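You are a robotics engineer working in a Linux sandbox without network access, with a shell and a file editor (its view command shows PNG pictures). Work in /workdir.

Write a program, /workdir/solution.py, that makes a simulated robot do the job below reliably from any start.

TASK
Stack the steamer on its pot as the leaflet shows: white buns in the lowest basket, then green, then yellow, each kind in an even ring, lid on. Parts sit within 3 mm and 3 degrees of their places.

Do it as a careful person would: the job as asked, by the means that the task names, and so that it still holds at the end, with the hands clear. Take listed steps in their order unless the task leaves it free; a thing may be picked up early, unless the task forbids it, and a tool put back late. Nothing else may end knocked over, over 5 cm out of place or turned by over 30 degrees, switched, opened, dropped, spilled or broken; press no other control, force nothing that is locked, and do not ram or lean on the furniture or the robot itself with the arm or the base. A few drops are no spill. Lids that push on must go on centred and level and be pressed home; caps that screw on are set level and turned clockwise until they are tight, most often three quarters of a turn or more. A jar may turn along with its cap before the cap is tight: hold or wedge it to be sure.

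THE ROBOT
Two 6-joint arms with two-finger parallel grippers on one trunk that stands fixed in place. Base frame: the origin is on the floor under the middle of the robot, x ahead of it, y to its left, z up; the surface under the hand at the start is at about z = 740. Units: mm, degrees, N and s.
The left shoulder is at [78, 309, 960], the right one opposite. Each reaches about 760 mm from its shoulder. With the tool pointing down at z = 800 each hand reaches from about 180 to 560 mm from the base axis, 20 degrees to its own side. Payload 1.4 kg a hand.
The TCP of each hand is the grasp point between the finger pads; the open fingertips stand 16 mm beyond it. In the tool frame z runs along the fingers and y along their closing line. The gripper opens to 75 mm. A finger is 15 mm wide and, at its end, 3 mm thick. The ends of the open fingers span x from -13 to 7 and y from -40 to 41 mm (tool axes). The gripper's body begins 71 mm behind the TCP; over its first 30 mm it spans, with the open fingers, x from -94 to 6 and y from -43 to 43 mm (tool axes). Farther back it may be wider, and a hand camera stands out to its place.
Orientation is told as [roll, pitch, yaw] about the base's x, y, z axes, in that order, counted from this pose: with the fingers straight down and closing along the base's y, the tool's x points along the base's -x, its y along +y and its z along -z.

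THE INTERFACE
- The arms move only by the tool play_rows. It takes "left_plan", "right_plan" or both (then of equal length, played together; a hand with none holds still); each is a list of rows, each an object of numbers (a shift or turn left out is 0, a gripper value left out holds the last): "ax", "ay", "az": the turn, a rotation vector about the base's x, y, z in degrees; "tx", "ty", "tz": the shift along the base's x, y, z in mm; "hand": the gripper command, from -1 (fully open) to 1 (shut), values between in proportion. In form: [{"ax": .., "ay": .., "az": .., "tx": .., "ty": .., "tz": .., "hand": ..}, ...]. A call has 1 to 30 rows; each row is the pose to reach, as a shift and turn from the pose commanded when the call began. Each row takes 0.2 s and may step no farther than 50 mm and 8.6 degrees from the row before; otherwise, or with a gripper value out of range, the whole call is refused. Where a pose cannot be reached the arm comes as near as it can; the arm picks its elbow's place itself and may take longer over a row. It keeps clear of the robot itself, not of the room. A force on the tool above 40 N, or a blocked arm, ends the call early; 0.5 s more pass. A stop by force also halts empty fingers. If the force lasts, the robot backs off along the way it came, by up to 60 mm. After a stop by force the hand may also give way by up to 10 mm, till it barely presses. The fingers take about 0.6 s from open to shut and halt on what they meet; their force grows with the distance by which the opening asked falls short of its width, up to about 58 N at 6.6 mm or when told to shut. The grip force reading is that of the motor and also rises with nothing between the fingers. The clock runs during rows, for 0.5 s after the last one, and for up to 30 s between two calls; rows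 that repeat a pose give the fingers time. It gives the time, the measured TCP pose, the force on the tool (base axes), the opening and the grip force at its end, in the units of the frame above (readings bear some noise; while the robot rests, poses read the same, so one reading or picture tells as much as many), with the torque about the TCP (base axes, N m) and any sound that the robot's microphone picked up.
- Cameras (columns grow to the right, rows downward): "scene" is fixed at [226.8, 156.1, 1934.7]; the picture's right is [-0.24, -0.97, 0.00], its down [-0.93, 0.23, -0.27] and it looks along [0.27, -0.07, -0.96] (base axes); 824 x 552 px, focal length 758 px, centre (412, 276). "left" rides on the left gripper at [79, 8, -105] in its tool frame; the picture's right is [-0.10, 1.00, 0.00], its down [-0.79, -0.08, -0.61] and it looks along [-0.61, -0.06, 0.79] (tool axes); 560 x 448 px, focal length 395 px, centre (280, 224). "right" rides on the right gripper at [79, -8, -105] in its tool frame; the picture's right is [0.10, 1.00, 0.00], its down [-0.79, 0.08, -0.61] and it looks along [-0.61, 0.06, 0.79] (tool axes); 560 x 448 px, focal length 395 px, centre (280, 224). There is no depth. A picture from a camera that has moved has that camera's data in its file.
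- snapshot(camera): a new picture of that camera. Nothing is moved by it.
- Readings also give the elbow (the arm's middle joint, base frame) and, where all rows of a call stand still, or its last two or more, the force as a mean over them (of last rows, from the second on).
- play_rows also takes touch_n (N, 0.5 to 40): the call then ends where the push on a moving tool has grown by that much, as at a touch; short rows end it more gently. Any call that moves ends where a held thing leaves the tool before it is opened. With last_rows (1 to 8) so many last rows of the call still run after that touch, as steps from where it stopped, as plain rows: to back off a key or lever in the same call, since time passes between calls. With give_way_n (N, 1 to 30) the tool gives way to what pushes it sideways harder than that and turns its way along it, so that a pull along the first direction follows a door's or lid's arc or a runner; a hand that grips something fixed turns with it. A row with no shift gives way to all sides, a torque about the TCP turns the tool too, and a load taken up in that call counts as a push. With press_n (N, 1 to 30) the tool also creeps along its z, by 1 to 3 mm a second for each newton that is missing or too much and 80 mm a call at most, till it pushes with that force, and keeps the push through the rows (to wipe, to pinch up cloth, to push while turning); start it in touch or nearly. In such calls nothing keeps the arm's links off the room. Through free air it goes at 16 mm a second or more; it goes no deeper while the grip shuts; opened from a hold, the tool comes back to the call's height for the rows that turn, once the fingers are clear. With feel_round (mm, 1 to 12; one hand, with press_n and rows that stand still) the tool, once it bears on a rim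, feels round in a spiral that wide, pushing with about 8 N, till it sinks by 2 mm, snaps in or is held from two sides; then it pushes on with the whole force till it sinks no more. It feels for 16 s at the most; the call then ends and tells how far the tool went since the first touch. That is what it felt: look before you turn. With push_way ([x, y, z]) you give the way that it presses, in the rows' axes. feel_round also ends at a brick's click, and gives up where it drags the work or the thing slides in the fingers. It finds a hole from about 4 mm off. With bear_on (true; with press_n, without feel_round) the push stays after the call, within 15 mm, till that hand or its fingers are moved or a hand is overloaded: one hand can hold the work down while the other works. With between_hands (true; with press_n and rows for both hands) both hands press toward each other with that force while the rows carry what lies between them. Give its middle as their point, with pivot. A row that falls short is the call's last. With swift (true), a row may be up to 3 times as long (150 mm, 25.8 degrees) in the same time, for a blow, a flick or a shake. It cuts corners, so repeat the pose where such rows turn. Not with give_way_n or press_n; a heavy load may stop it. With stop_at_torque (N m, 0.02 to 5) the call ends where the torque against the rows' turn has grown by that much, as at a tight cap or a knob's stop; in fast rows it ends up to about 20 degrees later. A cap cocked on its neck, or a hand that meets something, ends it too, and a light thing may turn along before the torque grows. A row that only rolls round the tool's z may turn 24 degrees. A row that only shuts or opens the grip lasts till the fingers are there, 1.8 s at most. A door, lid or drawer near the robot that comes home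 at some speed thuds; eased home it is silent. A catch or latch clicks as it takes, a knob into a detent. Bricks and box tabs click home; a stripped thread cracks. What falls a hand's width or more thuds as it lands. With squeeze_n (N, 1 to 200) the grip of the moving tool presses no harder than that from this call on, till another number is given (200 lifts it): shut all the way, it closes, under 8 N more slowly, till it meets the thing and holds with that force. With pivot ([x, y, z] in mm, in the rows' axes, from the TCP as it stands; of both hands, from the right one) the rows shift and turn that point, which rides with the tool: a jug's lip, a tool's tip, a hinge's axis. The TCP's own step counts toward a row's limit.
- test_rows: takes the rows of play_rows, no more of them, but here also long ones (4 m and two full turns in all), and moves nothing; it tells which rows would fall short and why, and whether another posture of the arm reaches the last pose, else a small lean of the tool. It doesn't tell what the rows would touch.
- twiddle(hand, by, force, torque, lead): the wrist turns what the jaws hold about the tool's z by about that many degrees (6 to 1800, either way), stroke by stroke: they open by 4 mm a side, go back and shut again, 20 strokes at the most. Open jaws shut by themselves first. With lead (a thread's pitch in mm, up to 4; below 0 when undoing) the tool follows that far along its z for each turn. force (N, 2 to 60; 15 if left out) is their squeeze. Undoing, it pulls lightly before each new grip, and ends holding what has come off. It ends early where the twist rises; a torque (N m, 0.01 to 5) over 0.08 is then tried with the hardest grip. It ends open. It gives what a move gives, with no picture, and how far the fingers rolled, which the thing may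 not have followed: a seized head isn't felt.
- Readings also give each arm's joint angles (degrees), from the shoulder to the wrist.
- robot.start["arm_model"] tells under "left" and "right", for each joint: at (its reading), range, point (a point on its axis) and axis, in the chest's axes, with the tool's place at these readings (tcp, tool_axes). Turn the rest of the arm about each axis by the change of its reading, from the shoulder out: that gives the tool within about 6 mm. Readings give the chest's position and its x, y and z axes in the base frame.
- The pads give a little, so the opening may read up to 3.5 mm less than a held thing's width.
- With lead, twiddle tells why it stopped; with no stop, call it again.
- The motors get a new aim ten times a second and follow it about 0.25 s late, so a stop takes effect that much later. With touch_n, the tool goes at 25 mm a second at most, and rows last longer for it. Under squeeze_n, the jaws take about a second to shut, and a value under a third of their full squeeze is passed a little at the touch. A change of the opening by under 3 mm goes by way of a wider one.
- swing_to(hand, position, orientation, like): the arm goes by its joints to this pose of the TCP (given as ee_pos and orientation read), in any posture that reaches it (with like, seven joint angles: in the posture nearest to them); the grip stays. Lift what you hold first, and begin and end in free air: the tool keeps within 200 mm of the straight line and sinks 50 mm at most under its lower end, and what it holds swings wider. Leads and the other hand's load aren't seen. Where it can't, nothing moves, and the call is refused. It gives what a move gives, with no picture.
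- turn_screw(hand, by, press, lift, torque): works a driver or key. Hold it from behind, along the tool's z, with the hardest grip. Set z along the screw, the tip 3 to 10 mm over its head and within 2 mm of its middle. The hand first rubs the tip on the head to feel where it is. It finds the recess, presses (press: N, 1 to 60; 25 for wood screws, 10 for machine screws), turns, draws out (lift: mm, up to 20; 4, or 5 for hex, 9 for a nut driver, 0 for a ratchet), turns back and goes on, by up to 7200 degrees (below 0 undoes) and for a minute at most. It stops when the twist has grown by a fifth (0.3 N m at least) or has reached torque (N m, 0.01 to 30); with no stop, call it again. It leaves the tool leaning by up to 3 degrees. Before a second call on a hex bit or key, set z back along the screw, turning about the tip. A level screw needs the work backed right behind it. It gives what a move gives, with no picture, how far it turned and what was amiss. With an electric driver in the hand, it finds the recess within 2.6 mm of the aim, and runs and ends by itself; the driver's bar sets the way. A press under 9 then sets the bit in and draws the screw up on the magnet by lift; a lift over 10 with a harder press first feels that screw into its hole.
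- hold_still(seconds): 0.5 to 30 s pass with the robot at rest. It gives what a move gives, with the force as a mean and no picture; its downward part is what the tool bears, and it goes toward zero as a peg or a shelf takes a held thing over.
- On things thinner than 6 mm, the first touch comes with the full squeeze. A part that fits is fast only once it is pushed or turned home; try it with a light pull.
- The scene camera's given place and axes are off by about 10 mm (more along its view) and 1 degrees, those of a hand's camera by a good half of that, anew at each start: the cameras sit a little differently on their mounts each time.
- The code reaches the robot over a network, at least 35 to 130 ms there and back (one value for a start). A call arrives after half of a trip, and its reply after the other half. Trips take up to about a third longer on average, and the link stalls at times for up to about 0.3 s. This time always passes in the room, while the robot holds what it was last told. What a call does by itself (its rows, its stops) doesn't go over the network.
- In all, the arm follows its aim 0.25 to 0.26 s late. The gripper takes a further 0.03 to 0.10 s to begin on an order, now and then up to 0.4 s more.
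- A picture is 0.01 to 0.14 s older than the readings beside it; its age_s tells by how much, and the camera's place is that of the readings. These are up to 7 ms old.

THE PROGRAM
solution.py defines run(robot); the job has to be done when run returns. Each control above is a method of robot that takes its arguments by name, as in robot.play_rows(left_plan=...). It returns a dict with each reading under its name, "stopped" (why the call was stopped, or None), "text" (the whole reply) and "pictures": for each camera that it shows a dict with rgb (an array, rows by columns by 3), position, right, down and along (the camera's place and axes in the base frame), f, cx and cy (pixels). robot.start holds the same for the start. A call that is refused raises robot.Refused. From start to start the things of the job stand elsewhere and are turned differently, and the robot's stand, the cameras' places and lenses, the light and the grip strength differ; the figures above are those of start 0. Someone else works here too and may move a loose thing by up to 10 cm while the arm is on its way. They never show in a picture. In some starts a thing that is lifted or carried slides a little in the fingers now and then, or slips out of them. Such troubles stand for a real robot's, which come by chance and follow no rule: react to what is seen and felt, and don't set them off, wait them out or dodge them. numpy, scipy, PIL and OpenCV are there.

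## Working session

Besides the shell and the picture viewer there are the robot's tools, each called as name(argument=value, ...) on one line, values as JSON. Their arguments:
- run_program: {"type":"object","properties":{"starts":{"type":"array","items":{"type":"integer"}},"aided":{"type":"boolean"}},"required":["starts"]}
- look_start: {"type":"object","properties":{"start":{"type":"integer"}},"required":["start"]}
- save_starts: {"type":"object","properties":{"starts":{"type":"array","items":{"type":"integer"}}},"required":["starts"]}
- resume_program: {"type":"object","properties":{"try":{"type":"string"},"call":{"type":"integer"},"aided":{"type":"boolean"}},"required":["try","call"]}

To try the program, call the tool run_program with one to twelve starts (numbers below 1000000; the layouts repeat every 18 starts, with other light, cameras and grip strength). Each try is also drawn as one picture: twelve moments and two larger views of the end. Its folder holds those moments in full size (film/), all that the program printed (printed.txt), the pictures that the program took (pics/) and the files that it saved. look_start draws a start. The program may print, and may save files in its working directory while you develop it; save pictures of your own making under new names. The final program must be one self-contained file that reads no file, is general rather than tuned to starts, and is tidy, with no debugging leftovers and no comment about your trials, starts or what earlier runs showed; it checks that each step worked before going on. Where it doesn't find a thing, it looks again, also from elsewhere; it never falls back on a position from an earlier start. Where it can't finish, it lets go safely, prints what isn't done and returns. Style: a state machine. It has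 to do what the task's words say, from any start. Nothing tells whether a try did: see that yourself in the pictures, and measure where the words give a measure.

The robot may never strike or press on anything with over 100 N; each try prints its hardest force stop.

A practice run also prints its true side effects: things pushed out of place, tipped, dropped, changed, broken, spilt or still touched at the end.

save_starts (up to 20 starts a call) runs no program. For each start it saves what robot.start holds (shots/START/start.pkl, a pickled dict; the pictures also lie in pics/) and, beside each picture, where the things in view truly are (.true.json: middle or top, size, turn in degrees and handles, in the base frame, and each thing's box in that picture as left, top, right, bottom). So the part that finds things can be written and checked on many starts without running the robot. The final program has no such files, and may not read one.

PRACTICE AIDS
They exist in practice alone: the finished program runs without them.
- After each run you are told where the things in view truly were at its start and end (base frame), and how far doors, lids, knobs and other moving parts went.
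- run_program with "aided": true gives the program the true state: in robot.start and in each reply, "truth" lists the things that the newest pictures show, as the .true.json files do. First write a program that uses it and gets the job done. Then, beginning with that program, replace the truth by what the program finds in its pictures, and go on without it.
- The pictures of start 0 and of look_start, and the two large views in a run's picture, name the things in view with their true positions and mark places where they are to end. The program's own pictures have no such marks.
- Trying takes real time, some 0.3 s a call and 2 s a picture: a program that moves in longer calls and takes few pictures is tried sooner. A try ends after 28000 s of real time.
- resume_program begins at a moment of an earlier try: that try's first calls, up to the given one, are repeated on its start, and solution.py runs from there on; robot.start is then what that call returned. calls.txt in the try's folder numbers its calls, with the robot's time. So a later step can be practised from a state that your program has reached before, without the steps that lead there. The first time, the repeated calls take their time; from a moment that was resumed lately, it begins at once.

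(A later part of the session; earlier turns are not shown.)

```bash
cd /workdir && head -c 29000 dev/src/h_job.py
```

```text
# ---------------------------------------------------------------- the job

SURVEY = ((-22, 210, 1000, -3), (-22, 370, 990, 22), (24, 300, 1000, 10), (24, 380, 990, 27), PARKING)
REACH = 760.0
# A place is first held to the narrower tolerance, and to the wider one after some tries.
BUN_TOLERANCE, CENTRE_TOLERANCE, YAW_TOLERANCE = (2.15, 2.6), (1.7, 2.5), (1.5, 2.4)
MOST_SETBACKS, MOST_DEAD_ENDS, MOST_TAKES = 25, 4, 65


def widened(tolerance, retries):
    return np.interp(retries, (0, 3), tolerance)


class Goal:
    """Where a part is to go: a place that follows the stack, or a fixed one on the table."""

    def __init__(self, kind, offset, base=None, yaw=None):
        self.kind, self.offset, self.base, self.turned = kind, np.array(offset, float), base, yaw

    @property
    def middle(self):
        return self.offset if self.base is None else self.base.middle + about(2, self.base.yaw) @ self.offset

    @property
    def yaw(self):
        return None if self.turned is None else self.base.yaw + self.turned


class Job:
    """The state machine. Each state is a method that returns the next one."""

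    def __init__(self, robot):
        self.world, self.refusal = World(), robot.Refused
        self.hands = {name: Hand(robot, name, self.world.belief) for name in HANDS}
        for name, other in (HANDS, HANDS[::-1]):
            self.hands[name].make_room_for(self.hands[other])
        self.hand = self.hands["left"]
        self.thing = self.goal = self.grip = self.yaw = self.last_view = self.lost_at = self.last_trouble = None
        self.setbacks, self.dead_ends, self.takes, self.seat_retries = 0, 0, 0, 0
        self.sought, self.replaced = [], []
        self.stack_sighted, self.stack_lost = False, False
        # Both are (x, y, heading) in the frame of the stack's top part.
        self.pot_in_top, self.aim_off = np.zeros(3), np.zeros(3)

    def run(self):
        state = self.survey
        while state:
            dbg('STATE', state.__name__)  #DBG
            try:
                state = state()
            except (Trouble, self.refusal, ValueError) as trouble:
                dbg('TROUBLE', trouble, '' if isinstance(trouble, Trouble) else __import__('traceback').format_exc())  #DBG
                self.setbacks, self.last_trouble = self.setbacks + 1, trouble
                state = self.recover if self.setbacks <= MOST_SETBACKS + 3 else self.give_up

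    # -- moving and looking

    def use(self, name):
        """Makes a hand the working one, with the other out of its way."""
        if self.hand.name != name:
            self.park()
            self.hand = self.hands[name]

    def park(self):
        self.travel(self.hand.parking)

    def try_travel(self, options):
        """Moves to the first of some readings to which there is a clear way; returns whether there is one."""
        for angles in options:
            path = route(self.world, self.hand, angles)
            if path is not None:
                if not self.hand.follow(path):
                    raise Trouble("the arm was stopped on its way")
                return True
        return False

    def travel(self, *options):
        if not self.try_travel(options):
            raise Trouble("no clear way for the arm")

    def travel_to(self, position, axes):
        self.travel(self.hand.model.solve(position, axes)[0])

    def view(self):
        """A picture of the working hand, in which what it holds is measured and masked."""
        view = self.last_view = self.hand.view()
        dbg_view(self, view)  #DBG
        if self.hand.hold:
            if not self.hand.holds():
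                raise Trouble("the part slipped out")
            self.hand.see_hold(view)
        return view

    def look(self, wide=False, inside=False, lost=()):
        """Takes a picture with the working hand; returns the things that it shows."""
        hand, world, view = self.hand, self.world, self.view()
        seen = world.see(hand, view, wide, lost)
        if inside and 0 < world.layers <= len(LAYERS) and world.top in seen:
            seen += world.see_inside(hand, view, LAYERS[world.layers - 1][0], lost)
        dbg_seen(self, view, seen)  #DBG
        return seen

    def look_at(self, point, distance, slant, **options):
        self.travel(*viewpoints(self.world, self.hand, point, distance, slant))
        return self.look(**options)

    def lower(self, position, axes, stages, **tolerances):
        """Comes down in stages, correcting the way at each, and settles."""
        for height in stages:
            self.hand.slide(position + height * UP, axes)
        return self.hand.settle(position, axes, **tolerances)

    def placing(self, shift, tilt=np.eye(3)):
        """The tool's pose at which the held part is at its goal, but for a shift and a tilt about its base."""
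        hold, goal = self.hand.hold, self.goal
        yaw = self.yaw if goal.yaw is None else self.yaw + wrap(goal.yaw - self.yaw, 180) + self.aim_off[2]
        shift = shift + (height_of_middle(hold.kind, hold.tip) - MIDDLES[hold.kind]) * UP
        if goal.base:
            shift = shift + about(2, goal.base.yaw) @ np.r_[self.aim_off[:2], 0]
        axes = tilt @ about(2, yaw) @ hold.axes.T
        return goal.middle + shift + MIDDLES[hold.kind] * (tilt @ UP - UP) - axes @ hold.middle, axes

    # -- what is to be done next

    def slots(self, share=0.5):
        """The places of the top basket's buns, that share of the way from its own frame to the pot's."""
        top = self.world.top
        kind, count, radius = LAYERS[self.world.layers - 1]
        x, y, turned = share * self.pot_in_top
        far = turned - 180 * round(top.yaw / 180)
        return [Goal(kind, radius * heading(far + 360 * k / count) + [x, y, BUN_MIDDLE - BASKET_DEPTH], top)
                for k in range(count)]

    def next_goal(self):
        """The first place that is not filled yet and the things that may fill it."""
        world = self.world
        if world.layers:
            slots = self.slots()
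            buns = world.of_kind(slots[0].kind)
            ends = np.array([[slot.middle for slot in self.slots(share)] for share in (0, 1)])
            misses = np.reshape([bun.apart(ends).max(0) for bun in buns], (-1, len(slots)))
            retries = [sum(np.linalg.norm(slot.offset - offset) < 9 for offset in self.replaced) for slot in slots]
            filling = misses < widened(BUN_TOLERANCE, retries)
            filling[[bun.doubted or bun.tipped for bun in buns]] = False
            astray = [bun for bun, fills in zip(buns, filling) if not fills.any()]
            inside = [bun for bun in astray if world.in_stack(bun.middle)]
            empty = [slot for slot, filled in zip(slots, filling.T) if not filled.any()]
            if inside and empty:
                return min(empty, key=lambda slot: inside[0].apart(slot.middle)), inside[:1]
            if empty:
                shoulder = self.hands["left"].kinematics.base
                return min(empty, key=lambda slot: np.linalg.norm(slot.middle - shoulder)), astray
        kind = "basket" if world.layers < len(LAYERS) else "lid"
        offset = np.r_[np.clip(self.pot_in_top[:2], -0.8, 0.8), MIDDLES[kind] - FOOT]
        goal = Goal(kind, offset, world.top, 0.75 * self.pot_in_top[2])
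        return goal, [thing for thing in world.of_kind(kind) if world.in_stack(thing.middle)] or world.of_kind(kind)

    def free_places(self, kind, near, without=None):
        """Places on the table or a tray with room for a part, the best for the left hand first."""
        world, radius = self.world, 17 if kind in OUTLINES else BASKET_RIM[1]
        spots = world.CELLS[::4, ::4].reshape(-1, 3)
        reach = np.linalg.norm((spots - self.hands["left"].kinematics.base)[:, :2], axis=1)
        room = np.min([other.apart(spots) - (17 if other.kind in OUTLINES else 110 if other is world.top else 72)
                       for other in world.things if other is not without], axis=0) - radius
        cost = abs(reach - 430) / 50 + np.linalg.norm(spots - near, axis=1) / 300 - np.minimum(room, 65) / 20
        cost += np.maximum(PLATE_FRONT + 100 + radius - spots[:, 0], 0) / 20
        places, free = [], (room > 12) & (world.by_leaflet(spots + [radius + 20, 0, 0]) == 0)
        for spot in spots[free][np.argsort(cost[free])][:500]:
            if len(places) < 14 and all(np.hypot(*(spot - other)[:2]) > 30 for other in places):
                if world.bare(spot, radius):
                    places.append(np.r_[spot[:2], world.surface(spot)[0] + MIDDLES[kind]])
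        return places

    def nearest_hands(self, thing):
        return sorted(self.hands.values(), key=lambda hand: thing.apart(hand.kinematics.base))

    def direct(self, thing, goal, least):
        """The left hand, a grip with which it can bring a thing to its goal, and that goal."""
        grip = plan_grip(self.world, self.hands["left"], thing, thing.middle, goal.middle, goal.yaw, least, thing.axis)
        return grip and ("left", grip, goal)

    def relay(self, thing, goal, least):
        """A hand, a grip and a free place from where the left hand can take the thing on."""
        for place, hand in product(self.free_places(thing.kind, thing.middle, thing), self.nearest_hands(thing)):
            grip = plan_grip(self.world, hand, thing, thing.middle, place, None, least, thing.axis)
            if grip and plan_grip(self.world, self.hands["left"], thing, place, goal.middle, goal.yaw, least, UP):
                return hand.name, grip, Goal(thing.kind, place)
        return None

    def righting(self, thing, least):
        """A hand, a grip and a free place to set a bun down at, turned as far toward upright as the hand can."""
        places = self.free_places(thing.kind, thing.middle, thing)[:3]
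        for amount, place, hand in product((90, 82, 74, 66, 0) if thing.tipped else (0,), places,
                                           self.nearest_hands(thing)):
            upright = turn(amount * unit(np.cross(UP, thing.axis) + 1e-9)) @ UP
            grip = plan_grip(self.world, hand, thing, thing.middle, place, None, least, upright)
            if grip:
                return hand.name, grip, Goal(thing.kind, place)
        return None

    # -- states

    def survey(self):
        """Looks over the table with both hands."""
        world, views = self.world, []
        for name in reversed(HANDS):
            self.hand = self.hands[name]
            self.park()
        for name, side in zip(HANDS, (-1, 1)):
            self.use(name)
            for swing, *rest in SURVEY if name == "left" else SURVEY[::-1]:
                self.travel(self.hand.posture(side * swing, *rest))
                view = self.hand.view(calibrating=True)
                dbg_view(self, view)  #DBG
                seen = world.see(self.hand, view, wide=True)
                dbg_seen(self, view, seen)  #DBG
                views.append((self.hand, self.hand.angles, view))
        for hand, angles, view in views:
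            view.position, view.axes = hand.camera(angles)
        world.map_surfaces([view for _, _, view in views])
        for thing in world.things:
            thing.doubted = thing.kind in OUTLINES and thing.sightings < 2
            if thing.kind != "pot":
                thing.stands_at(*world.surface(thing.middle))
        dbg_world(self)  #DBG
        return self.choose

    def measure_pot(self):
        """Takes the pot's place and the line of its handles from near by."""
        self.use("left")
        pot = self.world.of_kind("pot")[0]
        pot.plain_headings = 0
        for slant, enough in ((28, 2), (36, 2), (20, 2), (44, 1)):
            self.look_at(pot.middle - 45 * heading(wrap(pot.yaw, 180)), 240, slant, wide=slant == 20)
            if pot.plain_headings >= enough:
                self.world.top = pot
                dbg_hook(self)  #DBG
                return self.choose
        self.world.things.remove(pot)
        raise Trouble("the pot and its handles do not show")

    def choose(self):
        """Picks the next part, the hand and the grip."""
        world, left = self.world, self.hands["left"]
        if self.setbacks > MOST_SETBACKS or self.dead_ends > MOST_DEAD_ENDS or self.takes > MOST_TAKES:
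            return self.give_up
        if self.stack_lost:
            return self.find_stack
        if set(world.missing()) - set(self.sought):
            return self.search
        if world.top is None and world.of_kind("pot"):
            return self.measure_pot
        if world.top and world.top.kind == "lid":
            return self.finish
        goal, things = self.next_goal() if world.top else (None, [])
        things.sort(key=lambda thing: thing.apart(left.kinematics.base) * (-1 if thing.kind in OUTLINES else 1))
        for self.thing in things:
            if self.thing.doubted and not world.in_stack(self.thing.middle):
                return self.examine
        sound = [thing for thing in things if not (thing.doubted or thing.tipped)]
        for least in (2.5, 1.0, -0.5):
            options = chain(((thing, self.direct(thing, goal, least)) for thing in sound),
                            ((thing, self.relay(thing, goal, least)) for thing in sound[::-1]
                             if least < 0 or not world.in_stack(thing.middle)),
                            ((thing, self.righting(thing, least)) for thing in things if thing not in sound))
            for thing, plan in options:
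                if plan:
                    return self._chosen(thing, *plan)
        world.things = [thing for thing in world.things if thing not in things]
        self.sought, self.dead_ends = [], self.dead_ends + 1
        raise Trouble("the next part is not found or cannot be gripped")

    def _chosen(self, thing, name, grip, goal):
        self.use(name)
        if goal.kind in OUTLINES and goal.base and thing.apart(goal.middle) < 5:
            # The arm errs in part as it did the last time at that place.
            again = self.goal.base and np.linalg.norm(goal.offset - self.goal.offset) < 9
            miss = (thing.middle - goal.middle) @ about(2, goal.base.yaw) * [1, 1, 0]
            self.aim_off = np.clip(self.aim_off - 0.4 * miss, -1.5, 1.5) if again else np.zeros(3)
            self.replaced.append(goal.offset)
        elif goal.kind in OUTLINES or goal.kind != (self.goal and self.goal.kind):
            self.aim_off = np.zeros(3)
        self.thing, self.grip, self.goal = thing, grip, goal
        self.takes += 1
        dbg('CHOSEN', name, thing.kind, thing.middle.round(1), 'tool', tool_text(grip[1]), 'goal', goal.middle.round(1), goal.yaw)  #DBG
        return self.take

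    def take(self):
        """Looks at the chosen part from just above it, grips it and lifts it."""
        hand, world, thing, (offset, axes, upright) = self.hand, self.world, self.thing, self.grip
        kind, planned, planned_yaw = thing.kind, thing.middle, thing.yaw
        rise = rise_at(world, kind, planned) + (0 if kind in OUTLINES else 20)
        thing.failed_grips.append(axes)
        hand.grip(opening_at(world, kind, planned))
        self.travel_to(planned + offset + rise * UP, axes)
        if thing not in self.look(inside=world.in_stack(planned)):
            return self.inspect
        room = world.clearance(*hand.body(hand.model.solve(thing.middle + offset, axes)[0], hand.width), thing)
        if room < -1.5 or thing.apart(planned) > 6 or (kind in RIMS and abs(wrap(thing.yaw - planned_yaw, 180)) > 3):
            thing.failed_grips.clear()
            return self.choose
        error = self.lower(thing.middle + offset, axes, (rise / 2, 8), across=1.0)
        dbg_pose(self, 'before grip', error.round(1))  #DBG
        if abs(error).max() > 3.2:
            raise Trouble("the hand does not get to the part")
        hand.grip(0, squeeze_n=SQUEEZE[kind])
        hand.take_hold(thing, upright)
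        dbg_pose(self, 'gripped')  #DBG
        world.things.remove(thing)
        position, axes = hand.pose
        hand.slide(position + rise_at(world, kind, planned) * UP, axes)
        self.stack_sighted = False
        if not hand.holds():
            raise Trouble("the part is not in the hand")
        if kind in RIMS:
            self.view()
        return self.sight_stack if kind in RIMS and self.goal.base else self.carry

    def inspect(self):
        """Looks from farther off for a part that was not where it should be."""
        thing = self.thing
        self.hand.grip(75)
        if thing not in self.look_at(thing.middle, 280, 25, wide=thing.kind in RIMS,
                                     inside=self.world.in_stack(thing.middle)):
            self.world.things.remove(thing)
        raise Trouble("the part was not where it had been seen")

    def examine(self):
        """Looks at a doubted bun from two sides, to tell whether it is there and how it lies."""
        thing, views = self.thing, []
        self.use("left" if thing.apart(self.hands["left"].kinematics.base) < 560 else self.nearest_hands(thing)[0].name)
        self.hand.grip(75)
        outward = bearing(thing.middle - self.hand.kinematics.base)
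        for side, distance, slant in ((-60, 210, 45), (60, 210, 45), (0, 210, 45), (0, 300, 20)):
            if (len(views) < 2 and self.try_travel(viewpoints(self.world, self.hand, thing.middle, distance, slant,
                                                              heading(outward + side)))
                    and thing in self.look(lost=[thing.kind])):
                views.append(self.last_view)
        if not views:
            self.world.things.remove(thing)
            raise Trouble("a bun was not where it had been seen")
        thing.axis, thing.doubted = bun_axis(views, thing.kind, thing.middle), False
        thing.stands_at(*self.world.surface(thing.middle))
        return self.choose

    def over_goal(self):
        """Settles how the held part is to be turned; returns the tool's pose above its place."""
        self.yaw = plan_set_down(self.world, self.hand, self.goal.middle, self.goal.yaw)
        if self.yaw is None:
            raise Trouble("the part cannot be set down as it is held")
        return self.placing(rise_at(self.world, self.goal.kind, self.goal.middle) * UP)

    def sight_stack(self):
        """Looks past the held part at the top of the stack, from near its place or else from farther off."""
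        for up in (0, 100):
            if (self.try_travel(peeps(self.world, self.hand, self.last_view, *self.over_goal(), up))
                    and self.world.top in self.look(wide=up > 0, inside=up > 0)):
                self.stack_sighted = True
                return self.carry
        self.stack_lost = True
        raise Trouble("the stack is not in its place")

    def find_stack(self):
        """Looks for the top of the stack with an empty hand."""
        top = self.world.top
        self.use("left")
        self.hand.grip(75)
        for distance, slant in ((260, 15), (340, 25), (400, 35)):
            if top in self.look_at(top.middle, distance, slant, wide=True, inside=True):
                self.stack_lost = False
                return self.choose
        raise Trouble("the stack does not show")

    def carry(self):
        """Brings the held part over its place and looks at both."""
        goal = self.goal
        self.travel_to(*self.over_goal())
        seen = self.look()
        if goal.base and not (goal.base in seen or self.stack_sighted):
            return self.sight_stack
        return self.seat if goal.base and goal.kind in RIMS else self.set_down

    def set_down(self):
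        """Lowers the held part till it nearly stands."""
        rise = rise_at(self.world, self.goal.kind, self.goal.middle)
        error = self.lower(*self.placing(1.0 * UP), (rise / 2, 8), point=self.hand.hold.middle,
                           across=0.6, up=0.9, tries=10, rests=1)
        dbg_pose(self, 'set down', error.round(1))  #DBG
        if error[2] > 4:
            self.hand.slide(*self.placing(rise * UP))
            raise Trouble("the part does not get down to its place")
        return self.release

    def seat(self):
        """Dips one side of a part's foot into the rim below, moves it home and levels it."""
        hand, hold = self.hand, self.hand.hold
        # Moves across the arm's reach keep their height best.
        away = unit((self.goal.middle - self.placing(0)[0]) * [1, 1, 0] if hold.kind == "basket"
                    else np.cross(self.goal.middle - hand.kinematics.base, UP))

        def dipped(tilt, forward, gap):
            lift = BASKET_RIM[1] * np.sin(np.radians(tilt)) + gap
            return self.placing(forward * away + lift * UP, turn(tilt * np.cross(UP, away)))

        for beyond in (0.7, 2.0, 3.3):
            position, foot = self.placing(0)[0], hold.middle - MIDDLES[hold.kind] * hold.axes[:, 2]
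            hand.settle(*dipped(6, -3.5, FOOT + 2), point=foot, across=0.7, up=1.5, tries=4)
            dbg_pose(self, 'above seat')  #DBG
            for stage in ((6, -3.5, 0), (6, beyond, 0), (3, beyond, 0)):
                hand.slide(*dipped(*stage))
            for _ in range(3):
                hand.slide(*dipped(0, beyond, -1.5))
                high = hand.pose[0][2] - position[2]
                if high < 1.5 or hand.lag() > 7:
                    break
            dbg_pose(self, 'pressed', (hand.pose[0] - position).round(1))  #DBG
            if high < 2.5:
                error = hand.settle(*self.placing(2 * UP), point=foot, across=0.45, up=1.2, tries=5)
                dbg_pose(self, 'seated', error.round(1))  #DBG
                return self.release
            hand.slide(*dipped(0, 0, FOOT + 10))
            self.view()
        raise Trouble("the part does not sink into the rim")

    def release(self):
        """Opens the fingers a little and draws them up."""
        hand, world, goal, hold = self.hand, self.world, self.goal, self.hand.hold
        position, axes = hand.pose
        hand.grip(OPEN_TO_LEAVE[goal.kind])
        dbg_pose(self, 'released')  #DBG
        hand.hold = None
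        self.thing = world.add(goal.kind, position + axes @ hold.middle)
        self.thing.suppose(position + axes @ hold.middle, bearing(axes @ hold.axes[:, 0]))
        self.thing.doubted = hold.doubted
        if goal.kind in OUTLINES or not goal.base:
            self.thing.stands_at(*world.surface(goal.middle))
        hand.slide(position + 12 * UP, axes, 6)
        hand.slide(position + rise_at(world, goal.kind, goal.middle) * UP, axes)
        if goal.base is None:
            return self.choose
        return self.check_buns if goal.kind in OUTLINES else self.check_seat

    def check_buns(self):
        """Looks into the top basket till every bun in it has shown."""
        world = self.world
        self.hand.grip(75)
        unseen = [bun for bun in world.of_kind(self.goal.kind) if world.in_stack(bun.middle)]
        for bun in unseen:
            world.belief.loosen(bun.indices[:2], 1.0)
        for distance, slant in ((240, 18), (280, 6), (260, 26)):
            seen = self.look_at(world.top.middle - 30 * UP, distance, slant, wide=slant < 10, inside=True)
            dbg('CHECK', self.goal.kind, [(t.middle - min((s.middle for s in self.slots()), key=t.apart)).round(1).tolist() for t in seen if t.kind == self.goal.kind and world.in_stack(t.middle)])  #DBG
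            unseen = [bun for bun in unseen if bun not in seen]
            if not unseen:
                return self.choose
        dbg('UNSEEN', [b.middle.round(1) for b in unseen])  #DBG
        world.things = [thing for thing in world.things if thing not in unseen]
        raise Trouble("a bun does not show in the basket")

    def check_seat(self):
        """Looks whether the part just put on the stack lies level, centred and in line."""
        world, thing, goal, below = self.world, self.thing, self.goal, self.world.top
        self.hand.grip(75)
        with world.leaving_out(below):
            seen = any(thing in self.look_at(thing.middle - 10 * UP, distance, slant, wide=slant > 25)
                       and thing.plain_headings for distance, slant in ((215, 20), (250, 10), (300, 30)))
        turned = wrap(thing.yaw - below.yaw - self.pot_in_top[2], 180)
        pot = below.middle + about(2, below.yaw) @ np.r_[self.pot_in_top[:2], 0]
        dbg('CHECK', goal.kind, seen, (thing.middle - goal.middle).round(1), 'from pot', (thing.middle - pot)[:2].round(1), round(turned, 1), thing.axis.round(3))  #DBG
        if not (seen and thing.axis[2] == 1 and abs(thing.middle[2] - goal.middle[2]) < 2.5
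                and thing.apart(goal.middle) < 5):
            raise Trouble("the part does not sit in the rim")
        if (abs(turned) > widened(YAW_TOLERANCE, self.seat_retries)
                or thing.apart(pot) > widened(CENTRE_TOLERANCE, self.seat_retries)):
            miss = np.r_[((thing.middle - goal.middle) @ about(2, below.yaw))[:2], wrap(thing.yaw - goal.yaw, 180)]
            self.aim_off = np.clip(self.aim_off - 0.6 * miss, -1.5, 1.5)
            self.seat_retries += 1
            raise Trouble("the part does not sit true on the stack")
        self.pot_in_top = np.r_[((pot - thing.middle) @ about(2, thing.yaw))[:2], -turned]
        self.replaced, self.seat_retries = [], 0
        world.pile_on(thing)
        return self.choose

    def search(self):
        """Looks for missing parts: in the stack, and then over the table, from where one was lost."""
        world = self.world
        spots = world.CELLS[::10, ::10].reshape(-1, 3)
        away = np.stack([np.linalg.norm((spots - self.hands[name].kinematics.base)[:, :2], axis=1) for name in HANDS])
        left_over = (away.min(0) < REACH) & (spots[:, 0] > 170)
        if world.layers:
            self.use("left")
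            self.hand.grip(75)
            self.look_at(world.top.middle - 30 * UP, 260, 15, wide=True, inside=True, lost=world.missing())
        near = self.hand.pose[0] if self.lost_at is None else self.lost_at
        while world.missing() and left_over.any():
            other_hand = away[HANDS.index(self.hand.name)] > 600
            index = np.argmin(np.linalg.norm(spots - near, axis=1) + 150 * other_hand + 9999 * ~left_over)
            self.use(HANDS[np.argmin(away[:, index])] if other_hand[index] else self.hand.name)
            self.hand.grip(75)
            if self.try_travel(viewpoints(world, self.hand, spots[index], 340, 15)):
                self.look(wide=any(kind in RIMS for kind in world.missing()), lost=world.missing())
                left_over &= ~world.shows(self.last_view, spots)
            left_over &= np.linalg.norm(spots - spots[index], axis=1) > 60
        self.sought, self.lost_at = world.missing(), None
        return self.choose

    def recover(self):
        """Lifts the hand clear after a setback and has it put aside what it still holds."""
        hand, world = self.hand, self.world
        position, axes = hand.pose
        hand.slide(position + 15 * UP, axes)
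        dbg_after(self)  #DBG
        if hand.hold and not hand.holds():
            hand.hold, self.lost_at = None, position
        if not hand.hold:
            return self.choose
        for place in self.free_places(hand.hold.kind, position):
            if plan_set_down(world, hand, place, None) is not None:
                self.goal = Goal(hand.hold.kind, place)
                return self.carry
        return self.give_up

    def give_up(self):
        """Lets go of what is held on whatever lies under it, and tells what is left to do."""
        hand, world = self.hand, self.world
        with suppress(Trouble, self.refusal):
            position, axes = hand.pose
            if hand.hold:
                lowest = (position + hand.hold.points() @ axes.T)[:, 2].min()
                hand.slide(position + (TABLE_Z - lowest) * UP, axes, 5, touch_n=8)
                hand.grip(OPEN_TO_TAKE[hand.hold.kind])
                hand.hold = None
                hand.slide(hand.pose[0] + 50 * UP, axes)
            self.park()
        steps = [step for kind, _, _ in LAYERS for step in (f"the basket for the {kind} buns", f"the {kind} buns")]
        done = max(2 * world.layers - 1, 0)
        print(f"Not done: {', '.join(steps[done:] + ['the lid'])}. Last trouble: {self.last_trouble}.")
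        return None

    def finish(self):
        self.park()
        print("The steamer is stacked and filled.")
        return None


def run(robot):
    robot = dbg_robot(robot)  #DBG
    Job(robot).run()
```

```bash
cd /workdir && tail -c +29001 dev/src/h_job.py; cat dev/src/z_dev.py
```

```text
# ---- development only
import pickle as _pickle, time as _time
_LOG = open('debug.txt', 'w'); _CALLS = [0, 0.0, None]; _N = [0]
_NM = {'white': 'pork bun', 'green': 'spinach bun', 'yellow': 'open dumpling', 'pot': 'steamer pot', 'basket': 'bamboo basket', 'lid': 'bamboo lid'}
def dbg(*a):
    print('[%d %.0f %.0f]' % (_CALLS[0], _CALLS[1], _time.process_time()), *a, file=_LOG, flush=True)
def tool_text(axes):
    z, y, x = Rotation.from_matrix(axes @ TOOL_DOWN).as_euler('ZYX', degrees=True)
    return '(%.0f %.0f %.0f)' % (z, -y, x)
class _Robot:
    def __init__(s, r): s.r = r; s.start = r.start; s.Refused = r.Refused; s.f = open('calls.pkl', 'wb'); _pickle.dump(('start', {}, _plain(r.start)), s.f)
    def __getattr__(s, n):
        def call(**k):
            o = getattr(s.r, n)(**k); _CALLS[0] += 1; _CALLS[1] = o.get('t', _CALLS[1]); _CALLS[2] = o.get('truth', _CALLS[2])
            if 't' in o: _CALLS[3:] = [o]
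            if o.get('sound') or 'ound' in o.get('text', ''): dbg('SOUND', [l for l in o['text'].splitlines() if 'ound' in l])
            _pickle.dump((n, k, _plain(o)), s.f); s.f.flush(); return o
        return call
def _plain(o):
    o = dict(o)
    if 'pictures' in o: o['pictures'] = {c: {k: v for k, v in p.items() if k != 'rgb'} for c, p in o['pictures'].items()}
    return o
def dbg_robot(r): return _Robot(r)
_VIEWS = open('views.pkl', 'wb')
def dbg_view(job, view):
    h = job.hand; _N[0] += 1
    _pickle.dump(dict(call=_CALLS[0], hand=h.name, f=view.f, position=view.position, axes=view.axes, grey=view.grey, width=h.width, angles=h.angles, pose=h.pose, mount=h.mount,
        hold=h.hold and dict(h.hold.__dict__), things=[(t.kind, t.middle, t.yaw, t.axis, t is job.world.top) for t in job.world.things], truth=_CALLS[2]), _VIEWS); _VIEWS.flush()
    job._before = h.pose
def dbg_seen(job, view, seen):
    p, R = job.hand.pose
    dbg(' look', job.hand.name, p.round(0), tool_text(R), 'jump', (p - job._before[0]).round(1), rotvec_of(R @ job._before[1].T).round(1), ''.join(t.kind[0] for t in seen))
    if _CALLS[2]:
        E = []
        for t in seen:
            c = [np.r_[x['centre'][:2], x['foot_top_z'][0] + MIDDLES[t.kind], x['yaw']] for x in _CALLS[2] if x['name'] == _NM[t.kind]]
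            if c:
                c = min(c, key=lambda c: np.linalg.norm(c[:3] - t.middle))
                if np.linalg.norm(c[:3] - t.middle) < 40 and job.world.in_stack(t.middle): E.append((t.kind[0], c.tolist(), (t.middle - c[:3]).round(1).tolist()) + ((round(float(wrap(t.yaw - c[3] - 90, 180)), 1),) if t.kind not in OUTLINES else ()))
        if E: dbg('   truth', *E)
def dbg_pose(job, tag, *more):
    h = job.hand; p, R = h.pose; o = _CALLS[3]
    dbg('  ' + tag, p.round(1), tool_text(R), 'w', h.width, o[h.name + '_gripper_force'], 'F', o[h.name + '_wrist_force'], 'lag', (h.commanded[0] - h.read[0]).round(1), *more, *([('held', (p + R @ h.hold.middle).round(1).tolist())] if h.hold else []))
def dbg_world(job):
    for t in job.world.things: dbg('  thing', t.kind, t.middle.round(1), round(t.yaw, 1))
    dbg('  trays', [(c.round(0).tolist(), round(bearing(m[:, 0]))) for c, m in job.world.trays])
    for h in job.hands.values(): dbg('  errors', h.name, job.world.belief.mean[h.model.indices].round(1).tolist(), h.mount[0].round(1), h.mount_support)
    _pickle.dump(dict(mean=job.world.belief.mean, cov=job.world.belief.cov, things=[(t.kind, t.indices) for t in job.world.things], trays=job.world.trays, table=job.world.table, mounts={n: h.mount for n, h in job.hands.items()}), open('world.pkl', 'wb'))
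def dbg_hook(job): pass
def dbg_after(job): pass
```

```bash
cd /workdir && cat dev/src/b_vision.py
```

```text
# ---------------------------------------------------------------- pictures

def log_colours(rgb):
    """Brightness, red over green and green over blue, as logarithms."""
    log = np.log(cv2.GaussianBlur(rgb, (0, 0), 0.9) + 8.0)
    return np.dstack([log[..., 1], log[..., 0] - log[..., 1], log[..., 1] - log[..., 2]])


def table_grey(colours):
    """The commonest light neutral colour, which is the table's."""
    light, red, yellow = colours[::3, ::3].reshape(-1, 3).T
    neutral = (light > 4.45) & (abs(red) < 0.2) & (abs(yellow) < 0.2) & (red - yellow > -0.12)
    if neutral.sum() < 300:
        return np.array([5.0, 0.0, 0.05], np.float32)
    return np.median(np.c_[light, red, yellow][neutral], axis=0)


class View:
    """One picture with the pose of its camera."""

    def __init__(self, picture, grey=None):
        self.rgb = np.asarray(picture["rgb"], np.float32)
        self.f = picture["f"]
        self.centre = np.array([picture["cx"], picture["cy"]]) - 0.5
        self.position = np.array(picture["position"], float)
        axes = np.c_[picture["right"], picture["down"], picture["along"]]
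        self.axes = Rotation.from_matrix(axes).as_matrix()
        colours = log_colours(self.rgb)
        self.grey = table_grey(colours) if grey is None else grey
        self.colours = colours - self.grey
        self.light = np.ascontiguousarray(self.colours[..., 0])
        self.free = np.pad(np.ones(np.subtract(self.light.shape, 6), np.float32), 3)
        self._likeness = {}

    def project(self, points):
        local = (points - self.position) @ self.axes
        return local[..., :2] / np.maximum(local[..., 2:], 1.0) * self.f + self.centre

    def rays(self, pixels):
        flat = (pixels - self.centre) / self.f
        return unit(np.concatenate([flat, np.ones_like(flat[..., :1])], -1) @ self.axes.T)

    def on_plane(self, pixels, z):
        rays = self.rays(pixels)
        return self.position + rays * (z - self.position[2]) / np.minimum(rays[..., 2:], -1e-3)

    @staticmethod
    def sample(image, pixels):
        pixels = np.atleast_2d(pixels).astype(np.float32)
        grid = pixels.reshape(pixels.shape[0], -1, 2)
        values = cv2.remap(image, grid[..., 0], grid[..., 1], cv2.INTER_LINEAR)
        return values.reshape(pixels.shape[:-1] + image.shape[2:])

    def _hull(self, points):
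        pixels = np.clip(np.rint(self.project(points)), -20000, 20000).astype(np.int32)
        return cv2.fillConvexPoly(np.zeros_like(self.free), cv2.convexHull(pixels), 1.0)

    def hide(self, *hulls):
        """Leaves out of all fits what the hulls of these sets of points cover."""
        self.free = self.free * (1 - cv2.dilate(np.max([self._hull(points) for points in hulls], 0), np.ones((7, 7))))

    def keep(self, points):
        self.free = self.free * self._hull(points)

    def sees(self, points):
        """Which points fall on a part of the picture that the hand does not hide."""
        return self.sample(self.free, self.project(points)) > 0.99

    def likeness(self, kind):
        """How much each pixel looks like this kind of thing, from 0 to 1."""
        if kind not in self._likeness:
            light, red, yellow = np.moveaxis(self.colours, -1, 0)
            if kind == "green":
                like = np.minimum(ramp(yellow, 0.15, 0.38), ramp(-red, 0.02, 0.14))
            elif kind == "yellow":
                off_bamboo = yellow - 1.9 * red
                dough = ramp(off_bamboo, 0.08, 0.26) * ramp(red, -0.06, 0.0) * ramp(yellow, 0.2, 0.34)
                like = np.maximum(dough, ramp(-off_bamboo, 0.08, 0.18) * ramp(red, 0.14, 0.22))
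            else:
                neutral = ramp(red, -0.16, -0.04) * ramp(-red - yellow, -0.42, -0.24) * ramp(light, -1.0, -0.6)
                like = neutral * (0.3 + 0.7 * ramp(red + yellow + 0.12 * light, -0.04, 0.14))
            self._likeness[kind] = like.astype(np.float32)
        return self._likeness[kind]


STEP = 0.5


def scan_lines(pixels, normals, reach):
    offsets = np.arange(-round(reach / STEP), round(reach / STEP) + 1) * STEP
    return offsets, pixels[:, None] + offsets[None, :, None] * normals[:, None]


def slope(profiles, sigma=1.0):
    """Smoothed derivative of sampled lines, per pixel."""
    x = np.arange(-6, 7) * STEP
    kernel = x * np.exp(-x * x / (2 * sigma * sigma))
    kernel /= (kernel * x).sum()
    return cv2.filter2D(profiles, -1, kernel[None].astype(np.float32), borderType=cv2.BORDER_REPLICATE)


def strongest(offsets, response, reach):
    """Offset and height of the best peak on each line; nearer peaks are preferred."""
    weighted = response * np.exp(-0.5 * (offsets / reach) ** 2) * (abs(offsets) <= reach)
    peak = (response[:, 1:-1] >= response[:, :-2]) & (response[:, 1:-1] >= response[:, 2:])
    index = np.argmax(weighted[:, 1:-1] * peak, axis=1) + 1
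    rows = np.arange(len(response))
    before, at, after = (response[rows, index + k] for k in (-1, 0, 1))
    shift = np.clip(0.5 * (before - after) / np.minimum(before - 2 * at + after, -1e-9), -1, 1)
    found = peak[rows, index - 1] & (abs(offsets[index]) <= reach)
    return offsets[index] + shift * STEP, at * found


def colour_edge(view, pixels, normals, reach, polarity=0):
    """The strongest colour step along each normal; polarity 1 wants it to get brighter."""
    offsets, lines = scan_lines(pixels, normals, reach + 3)
    rgb = view.sample(view.rgb, lines)
    change = slope(rgb, 0.9)
    size = np.linalg.norm(change, axis=2) / (np.linalg.norm(rgb, axis=2).mean(1, keepdims=True) + 40)
    size = size * (np.reshape(polarity, (-1, 1)) * change.sum(2) >= 0)
    found, strength = strongest(offsets, size, reach)
    clear = view.sample(view.free, pixels + found[:, None] * normals) > 0.99
    return found, ramp(strength, 0.004, 0.02) * clear


class Fit:
    """Where a round part stands in a picture, and how well its edges were found."""

    def __init__(self, origin, axis):
        self.origin = np.array(origin, float)
        self.axis = np.array(axis, float)
        self.information = np.zeros((6, 6))
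        self.support = self.closeness = self.seen = 0.0


def fit_edges(view, fit, contour, search, reaches, shift_sd, tilt_sd):
    """Moves a fit till its contour lies on the edges that search finds near it."""
    start, prior = fit.origin.copy(), 1 / np.r_[np.broadcast_to(shift_sd, 3), [np.radians(tilt_sd)] * 3] ** 2
    tilted = np.zeros(3)
    for reach in reaches:
        points, outward = contour(fit)
        pixels = view.project(points)
        local = (points - view.position) @ view.axes
        normals = unit((outward @ view.axes)[:, :2])
        pull = np.c_[normals, -(normals * local[:, :2]).sum(1) / local[:, 2]] * view.f / local[:, 2:]
        pull = pull @ view.axes.T
        jacobian = np.c_[pull, np.cross(points - fit.origin, pull)]
        offsets, quality = search(pixels, normals, reach)
        state = np.r_[fit.origin - start, tilted]
        step = np.zeros(6)
        for scale in np.geomspace(max(reach / 2, 1.0), max(reach / 5, 0.7), 4):
            weight = quality / (1 + ((offsets - jacobian @ step) / scale) ** 2) ** 2
            information = jacobian.T @ (jacobian * weight[:, None]) / (4 * scale ** 2)
            gradient = jacobian.T @ (weight * offsets) / (4 * scale ** 2) - prior * state
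            step = np.linalg.solve(information + np.diag(prior), gradient)
        fit.origin = fit.origin + step[:3]
        fit.axis = turn(np.degrees(step[3:])) @ fit.axis
        tilted += step[3:]
    visible = view.sample(view.free, pixels) > 0.99
    miss = abs(offsets - jacobian @ step)
    fit.information, fit.seen = information, visible.mean()
    fit.support = (quality * (miss < 1.3)).sum() / max(visible.sum(), 1)
    fit.closeness = (quality / (1 + (miss / 0.8) ** 2)).sum() / max(visible.sum(), 1)
    return fit


# ---------------------------------------------------------------- buns

def bun_contour(view, kind, fit, count=56):
    """Points spread evenly over a bun's outline as the camera sees it, with their outward normals."""
    outline = OUTLINES[kind]
    sight = fit.origin - view.position
    distance = np.linalg.norm(sight)
    sight = sight / distance
    across = unit(np.cross(sight, view.axes[:, 1]))
    angles = np.linspace(0, 2 * np.pi, 97)[:, None]
    outward = unit(np.cos(angles) * across + np.sin(angles) * np.cross(sight, across) - sight * 16 / distance)
    up = outward @ fit.axis
    radial = unit(outward - up[:, None] * fit.axis + 1e-9)
    extent = np.outer((outward * radial).sum(1), outline[:, 0]) + np.outer(up, outline[:, 1])
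    radius, height = outline[np.argmax(extent, axis=1)].T
    points = radial * radius[:, None] + np.outer(height - BUN_MIDDLE, fit.axis)
    gone = np.r_[0, np.cumsum(np.linalg.norm(np.diff(np.cross(points, sight), axis=0), axis=1) + 1e-3)]
    marks = np.linspace(0, gone[-1], count, endpoint=False)
    even = np.stack([np.interp(marks, gone, column) for column in np.c_[points, outward].T], 1)
    return fit.origin + even[:, :3], unit(even[:, 3:])


def fit_bun(view, kind, middle, axis=UP, shift_sd=25.0, tilt_sd=0.01, reaches=None):
    like = view.likeness(kind)

    def search(pixels, normals, reach):
        offsets, lines = scan_lines(pixels, normals, reach + 3)
        found, strength = strongest(offsets, -slope(view.sample(like, lines), 1.4), reach)
        edge = pixels + found[:, None] * normals
        quality = ramp(strength, 0.012, 0.04) * (view.sample(view.free, edge) > 0.99)
        if reach > 3:
            return found, quality
        finer, sharp = colour_edge(view, edge, normals, 1.5)
        return found + finer * (sharp > 0.5), quality

    size = 17 * view.f / np.linalg.norm(middle - view.position)
    reaches = reaches or (max(0.4 * size, 5), max(0.25 * size, 4), max(0.12 * size, 3.5), 3, 3)
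    return fit_edges(view, Fit(middle, axis), lambda fit: bun_contour(view, kind, fit), search,
                     reaches, shift_sd, tilt_sd)


def find_held_bun(view, kind, middle, axis):
    """The best fit of a held bun, in the tool's frame, where it may have slid in the pads."""
    def fitted(start):
        return fit_edges(view, Fit(start, axis), lambda fit: bun_contour(view, kind, fit),
                         lambda *line: colour_edge(view, *line), (9, 6, 4, 3), (4.0, 1.5, 4.0), 0.01)

    best = fitted(middle)
    if best.support < 0.7:
        others = [fitted(middle + far * view.axes[:, 1]) for far in (-12, -8, -4, 4, 8)]
        best = max([best] + [fit for fit in others if fit.support > best.support + 0.15], key=lambda fit: fit.support)
    return best


def bun_spots(view, kind, z, stride=3):
    """Bun-sized blobs of a kind's colour whose middles would lie at height z, best first."""
    rows, columns = view.free.shape
    pixels = np.stack(np.meshgrid(np.arange(0, columns, stride), np.arange(0, rows, stride)), -1).astype(float)
    points = view.on_plane(pixels, z)
    depth = (points - view.position) @ view.axes[:, 2]
    size = np.clip(17 * view.f / np.maximum(depth, 1), 4, 90)
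    sums = cv2.integral(np.dstack([view.likeness(kind) * view.free, view.free]))

    def mean(offset, half):
        low, high = (np.clip(np.rint(pixels + (offset + side * half) * size[..., None] + 0.5).astype(int),
                             0, [columns, rows]) for side in (-1, 1))
        total = (sums[high[..., 1], high[..., 0]] + sums[low[..., 1], low[..., 0]]
                 - sums[low[..., 1], high[..., 0]] - sums[high[..., 1], low[..., 0]])
        return total[..., 0] / np.maximum(total[..., 1], 1e-3), total[..., 1] / (2 * half * size) ** 2

    inside, shown = mean(np.zeros(2), 0.62)
    around = np.sort([mean(1.45 * way[:2], 0.2)[0] for way in heading(np.arange(0, 360, 30.0))], axis=0)
    score = (inside - 0.5 * around[8] - 0.5 * around.mean(0)) * ramp(shown, 0.4, 0.9)
    score = (score * (inside > 0.45) * (size > 4.5)).astype(np.float32)
    spots = []
    while len(spots) < 10 and score.max() > 0.09:
        at = np.unravel_index(np.argmax(score), score.shape)
        spots.append(points[at])
        score[np.linalg.norm(pixels - pixels[at], axis=-1) < 1.3 * size[at]] = 0
    return spots


def has_colour(view, kind, fit):
    """Whether the inside of a fitted outline has the kind's colours."""
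    edge = view.project(bun_contour(view, kind, fit, 24)[0])
    middle = edge.mean(0)
    pixels = np.concatenate([middle + share * (edge - middle) for share in (0.25, 0.45, 0.65, 0.8)])
    pixels = pixels[view.sample(view.free, pixels) > 0.99]
    if len(pixels) < 20:
        return False
    light, red, yellow = view.sample(view.colours, pixels).T
    like = view.sample(view.likeness(kind), pixels)
    if kind == "white":
        return np.median(like) > 0.55 and np.percentile(light, 80) > -0.1
    if kind == "yellow":
        return like.mean() > 0.55 and (yellow - 1.9 * red > 0.15).mean() > 0.1
    return like.mean() > 0.7


def tipped_axes(kind, count):
    """The axes of a bun that has tipped over toward each of so many headings."""
    return [np.sin(tilt) * way + np.cos(tilt) * UP for tilt in np.radians(TIPPED_TILTS[kind])
            for way in heading(np.arange(count) * 360.0 / count)]


def height_of_middle(kind, axis):
    """How far the middle of a part with this axis lies over its lowest point."""
    if kind not in OUTLINES:
        return MIDDLES[kind]
    return (OUTLINES[kind] - [0, BUN_MIDDLE]).dot([np.hypot(*axis[:2]), -axis[2]]).max()


def find_buns(view, kind, z, wanted, expected, lost=False, slack=0.2, least_seen=0.55):
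    """Fits of all buns of a kind on a surface at height z. Expected ones come first; a lost one may lie tipped."""
    fits = []
    for spot, axis in ([(bun.middle, bun.axis) for bun in expected if view.sees(bun.middle[None]).all()]
                       + [(spot, UP) for spot in bun_spots(view, kind, z + BUN_MIDDLE)]):
        if not wanted(spot) or any(np.linalg.norm((spot - other.origin)[:2]) < 14 for other in fits):
            continue
        fit = fit_bun(view, kind, spot, axis)
        if fit.support < 0.55 and fit.seen > least_seen:
            start = view.on_plane(view.project(fit.origin), spot[2])
            fit = fit_bun(view, kind, start, axis)
            if lost and 0.2 < fit.support < 0.55 and has_colour(view, kind, fit):
                others = [fit_bun(view, kind, start, other) for other in tipped_axes(kind, 8)]
                fit = max([fit] + [other for other in others if other.support > 0.65], key=lambda fit: fit.support)
        nearness = np.linalg.norm(fit.origin - view.position) / np.linalg.norm(spot - view.position)
        if (fit.seen > least_seen and fit.support > 0.55 and abs(nearness - 1) < slack and has_colour(view, kind, fit)
                and all(np.linalg.norm(fit.origin - other.origin) > 20 for other in fits)):
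            fits.append(fit)
    return fits


def bun_axis(views, kind, middle):
    """The axis with which a bun's outline fits some views best, an upright one being favoured."""
    def agreement(axis):
        return np.mean([fit_bun(view, kind, middle, axis, 2.5, reaches=(7, 5, 3, 3)).closeness for view in views])

    tipped = max(tipped_axes(kind, 24), key=agreement)
    dbg('  axis', kind, 'upright', round(agreement(UP), 2), 'tipped', round(agreement(tipped), 2), tipped.round(2))  #DBG
    return tipped if agreement(tipped) > agreement(UP) + 0.04 else UP


# ---------------------------------------------------------------- rims

def circle(view, fit, radius, height=0.0, count=72):
    """Points on a circle about a fit's axis, with the normals of its picture."""
    first = unit(np.cross(fit.axis, [0.3, 1.0, 0.0]))
    angles = np.linspace(0, 2 * np.pi, count, endpoint=False)[:, None]
    radial = np.cos(angles) * first + np.sin(angles) * np.cross(fit.axis, first)
    points = fit.origin + radius * radial + height * fit.axis
    outward = unit(np.cross(np.cross(fit.axis, radial), points - view.position))
    return points, outward * np.sign(((points - fit.origin - height * fit.axis) * outward).sum(1, keepdims=True))


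def fit_rim(view, radii, middle, axis=UP, reach=10.0, shift_sd=20.0, tilt_sd=4.0):
    """Fits a flat light ring: roughly by both its edges at once, then by each of them."""
    fit = Fit(middle, axis)

    def band(pixels, normals, reach):
        width = ((view.project(circle(view, fit, radii[1])[0]) - pixels) * normals).sum(1)
        offsets, lines = scan_lines(pixels, normals, reach + 3)
        beyond = lines + (width[:, None] * normals)[:, None]
        rise = np.tanh(slope(view.sample(view.light, lines), 1.2) / 0.06)
        fall = np.tanh(np.linalg.norm(slope(view.sample(view.colours, beyond), 1.2), axis=2) / 0.06)
        found, strength = strongest(offsets, (rise + 0.6 * fall) * view.sample(view.free, lines), reach)
        return found, ramp(strength, 0.4, 1.1)

    fit_edges(view, fit, lambda fit: circle(view, fit, radii[0]), band,
              (reach, reach, max(reach / 2, 4), 4), shift_sd, tilt_sd)
    return fit_rim_edges(view, radii, fit, (2.5, 2, 2), shift_sd, tilt_sd)


def fit_rim_edges(view, radii, fit, reaches, shift_sd, tilt_sd):
    def both(fit):
        return [np.concatenate(pair) for pair in zip(*(circle(view, fit, radius) for radius in radii))]

    def edges(pixels, normals, reach):
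        return colour_edge(view, pixels, normals, reach, np.arange(len(pixels)) < len(pixels) // 2)

    return fit_edges(view, fit, both, edges, reaches, shift_sd, tilt_sd)


def rim_spots(view, radii, z, around, span, cell=2.5):
    """Yields the places within span of a point where such a ring may lie at height z, best first."""
    steps = np.arange(-span - 95, span + 95, cell)
    points = np.stack(np.broadcast_arrays(around[0] + steps[None], around[1] + steps[:, None], z), -1)
    pixels = view.project(points)
    light = cv2.GaussianBlur(view.sample(view.light, pixels), (0, 0), 0.7)
    free = cv2.erode(view.sample(view.free, pixels), np.ones((5, 5)))
    slopes = np.stack(np.gradient(light)[::-1])
    slopes *= free / (np.hypot(*slopes) + 0.04)
    grid = np.stack(np.meshgrid(*[np.arange(-38, 39) * cell] * 2))
    radius = np.hypot(*grid) + 1e-6
    score = np.zeros_like(light)
    for scale in (0.9, 0.95, 1.0, 1.05, 1.1):
        ring = sum(sign * np.exp(-0.5 * ((radius - r * scale) / 2.0) ** 2) for sign, r in zip((1, -0.7), radii))
        kernel = (grid / radius * ring / abs(ring).sum()).astype(np.float32)
        score = np.maximum(score, sum(cv2.filter2D(slopes[k], -1, kernel[k], borderType=cv2.BORDER_CONSTANT)
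                                      for k in (0, 1)))
    score[np.linalg.norm(points[..., :2] - around[:2], axis=-1) > span] = 0
    while score.max() > 0.06:
        at = np.unravel_index(np.argmax(score), score.shape)
        yield points[at]
        score[np.linalg.norm(points - points[at], axis=-1) < 14] = 0
```

```bash
cd /workdir && cat dev/cases.py dev/lib.py dev/part.sh dev/log.sh dev/sh.py; ls; ls tries 2>/dev/null | head -40
```

```text
import sys,re; sys.path.insert(0,'/workdir/dev')
from show import *
def takes(run):
    """(call of the look in take, kind, middle, ok)"""
    L=open('/workdir/runs/%s/debug.txt'%run).read().splitlines(); out=[]
    for i,l in enumerate(L):
        if 'CHOSEN' in l:
            m=re.search(r'CHOSEN (\w+) (\w+) \[([^\]]*)\]',l)
            for j in range(i+2,min(i+30,len(L))):
                if 'STATE' in L[j]: break
                if ' look ' in L[j]:
                    nxt=[x for x in L[j:j+6] if 'STATE' in x]
                    out.append((int(L[j].split()[0][1:]),m.group(2),np.array(m.group(3).split(),float),not(nxt and 'inspect' in nxt[0]))); break
    return out
_C={}
def gv(run,call):
    if run not in _C: _C[run]=(files('/workdir/runs/'+run),{v['call']:v for v in unpickle('/workdir/runs/%s/views.pkl'%run)})
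    F,VV=_C[run]; V=VV[call]
    v=View(pic(F[call]),V['grey']); v.position,v.axes=V['position'],V['axes']
    v.hide(*[V['pose'][0]+h@V['pose'][1].T for h in hand_hulls(V['width'])])
    if V['hold']: v.hide(V['pose'][0]+(V['hold']['middle']+silhouette(V['hold']['kind'])@V['hold']['axes'].T)@V['pose'][1].T)
    return v,V
RUNS=lambda p:sorted(r for r in os.listdir('/workdir/runs') if r.startswith(p))
import sys,glob,json,pickle,numpy as np,os
from PIL import Image
def load(upto='y'):
    src=''.join(open(f).read() for f in sorted(glob.glob('/workdir/dev/src/[a-%s]_*.py'%upto)))
    src=''.join(l for l in src.splitlines(True) if '#DBG' not in l)
    g={}; exec(compile(src,'sol','exec'),g); return g
def pic(path):
    j=json.load(open(path[:-4]+'.json')); j['rgb']=np.array(Image.open(path).convert('RGB')); return j
def unpickle(p):
    out=[];f=open(p,'rb')
    while True:
        try: out.append(pickle.load(f))
        except EOFError: return out
def sub(name,a,b,n=1):
    p='/workdir/dev/src/'+name; s=open(p).read(); assert s.count(a)>=1,(name,a); assert n==0 or s.count(a)==1,('many',name,a); open(p,'w').write(s.replace(a,b))
#!/bin/bash
# dev/part.sh run from to [width]
grep '^\[' runs/$1/debug.txt | awk -F'[][ ]' -v a=$2 -v b=$3 '$2>=a && $2<=b' | grep -v "STATE" | sed -E 's/ +/ /g' | cut -c1-${4:-200}
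#!/bin/bash
# brief log
grep -E "CHOSEN|TROUBLE|CUT|CHECK|moved|turned|UNSEEN|route score|STATE (search|give|insp|fin)" runs/$1/debug.txt | cut -c1-${2:-170}
"""sh.py cols scale run:call ... [raw]"""
import sys; sys.path.insert(0,'/workdir/dev')
from show import *
ims=[]; pre='015'
for a in sys.argv[3:]:
    if a=='raw': continue
    if ':' not in a: pre=a; continue
    s,c=a.split(':')
    for x in c.split(','):
        im=draw('/workdir/runs/%s_start%s'%(pre,s),int(x),'raw' not in sys.argv); cv2.putText(im,s,(500,20),0,0.7,(255,0,0),2); ims.append(im)
mont(ims,'/tmp/m.png',int(sys.argv[1]),float(sys.argv[2]))
dev
pics
runs
shots
solution.py
start0
```

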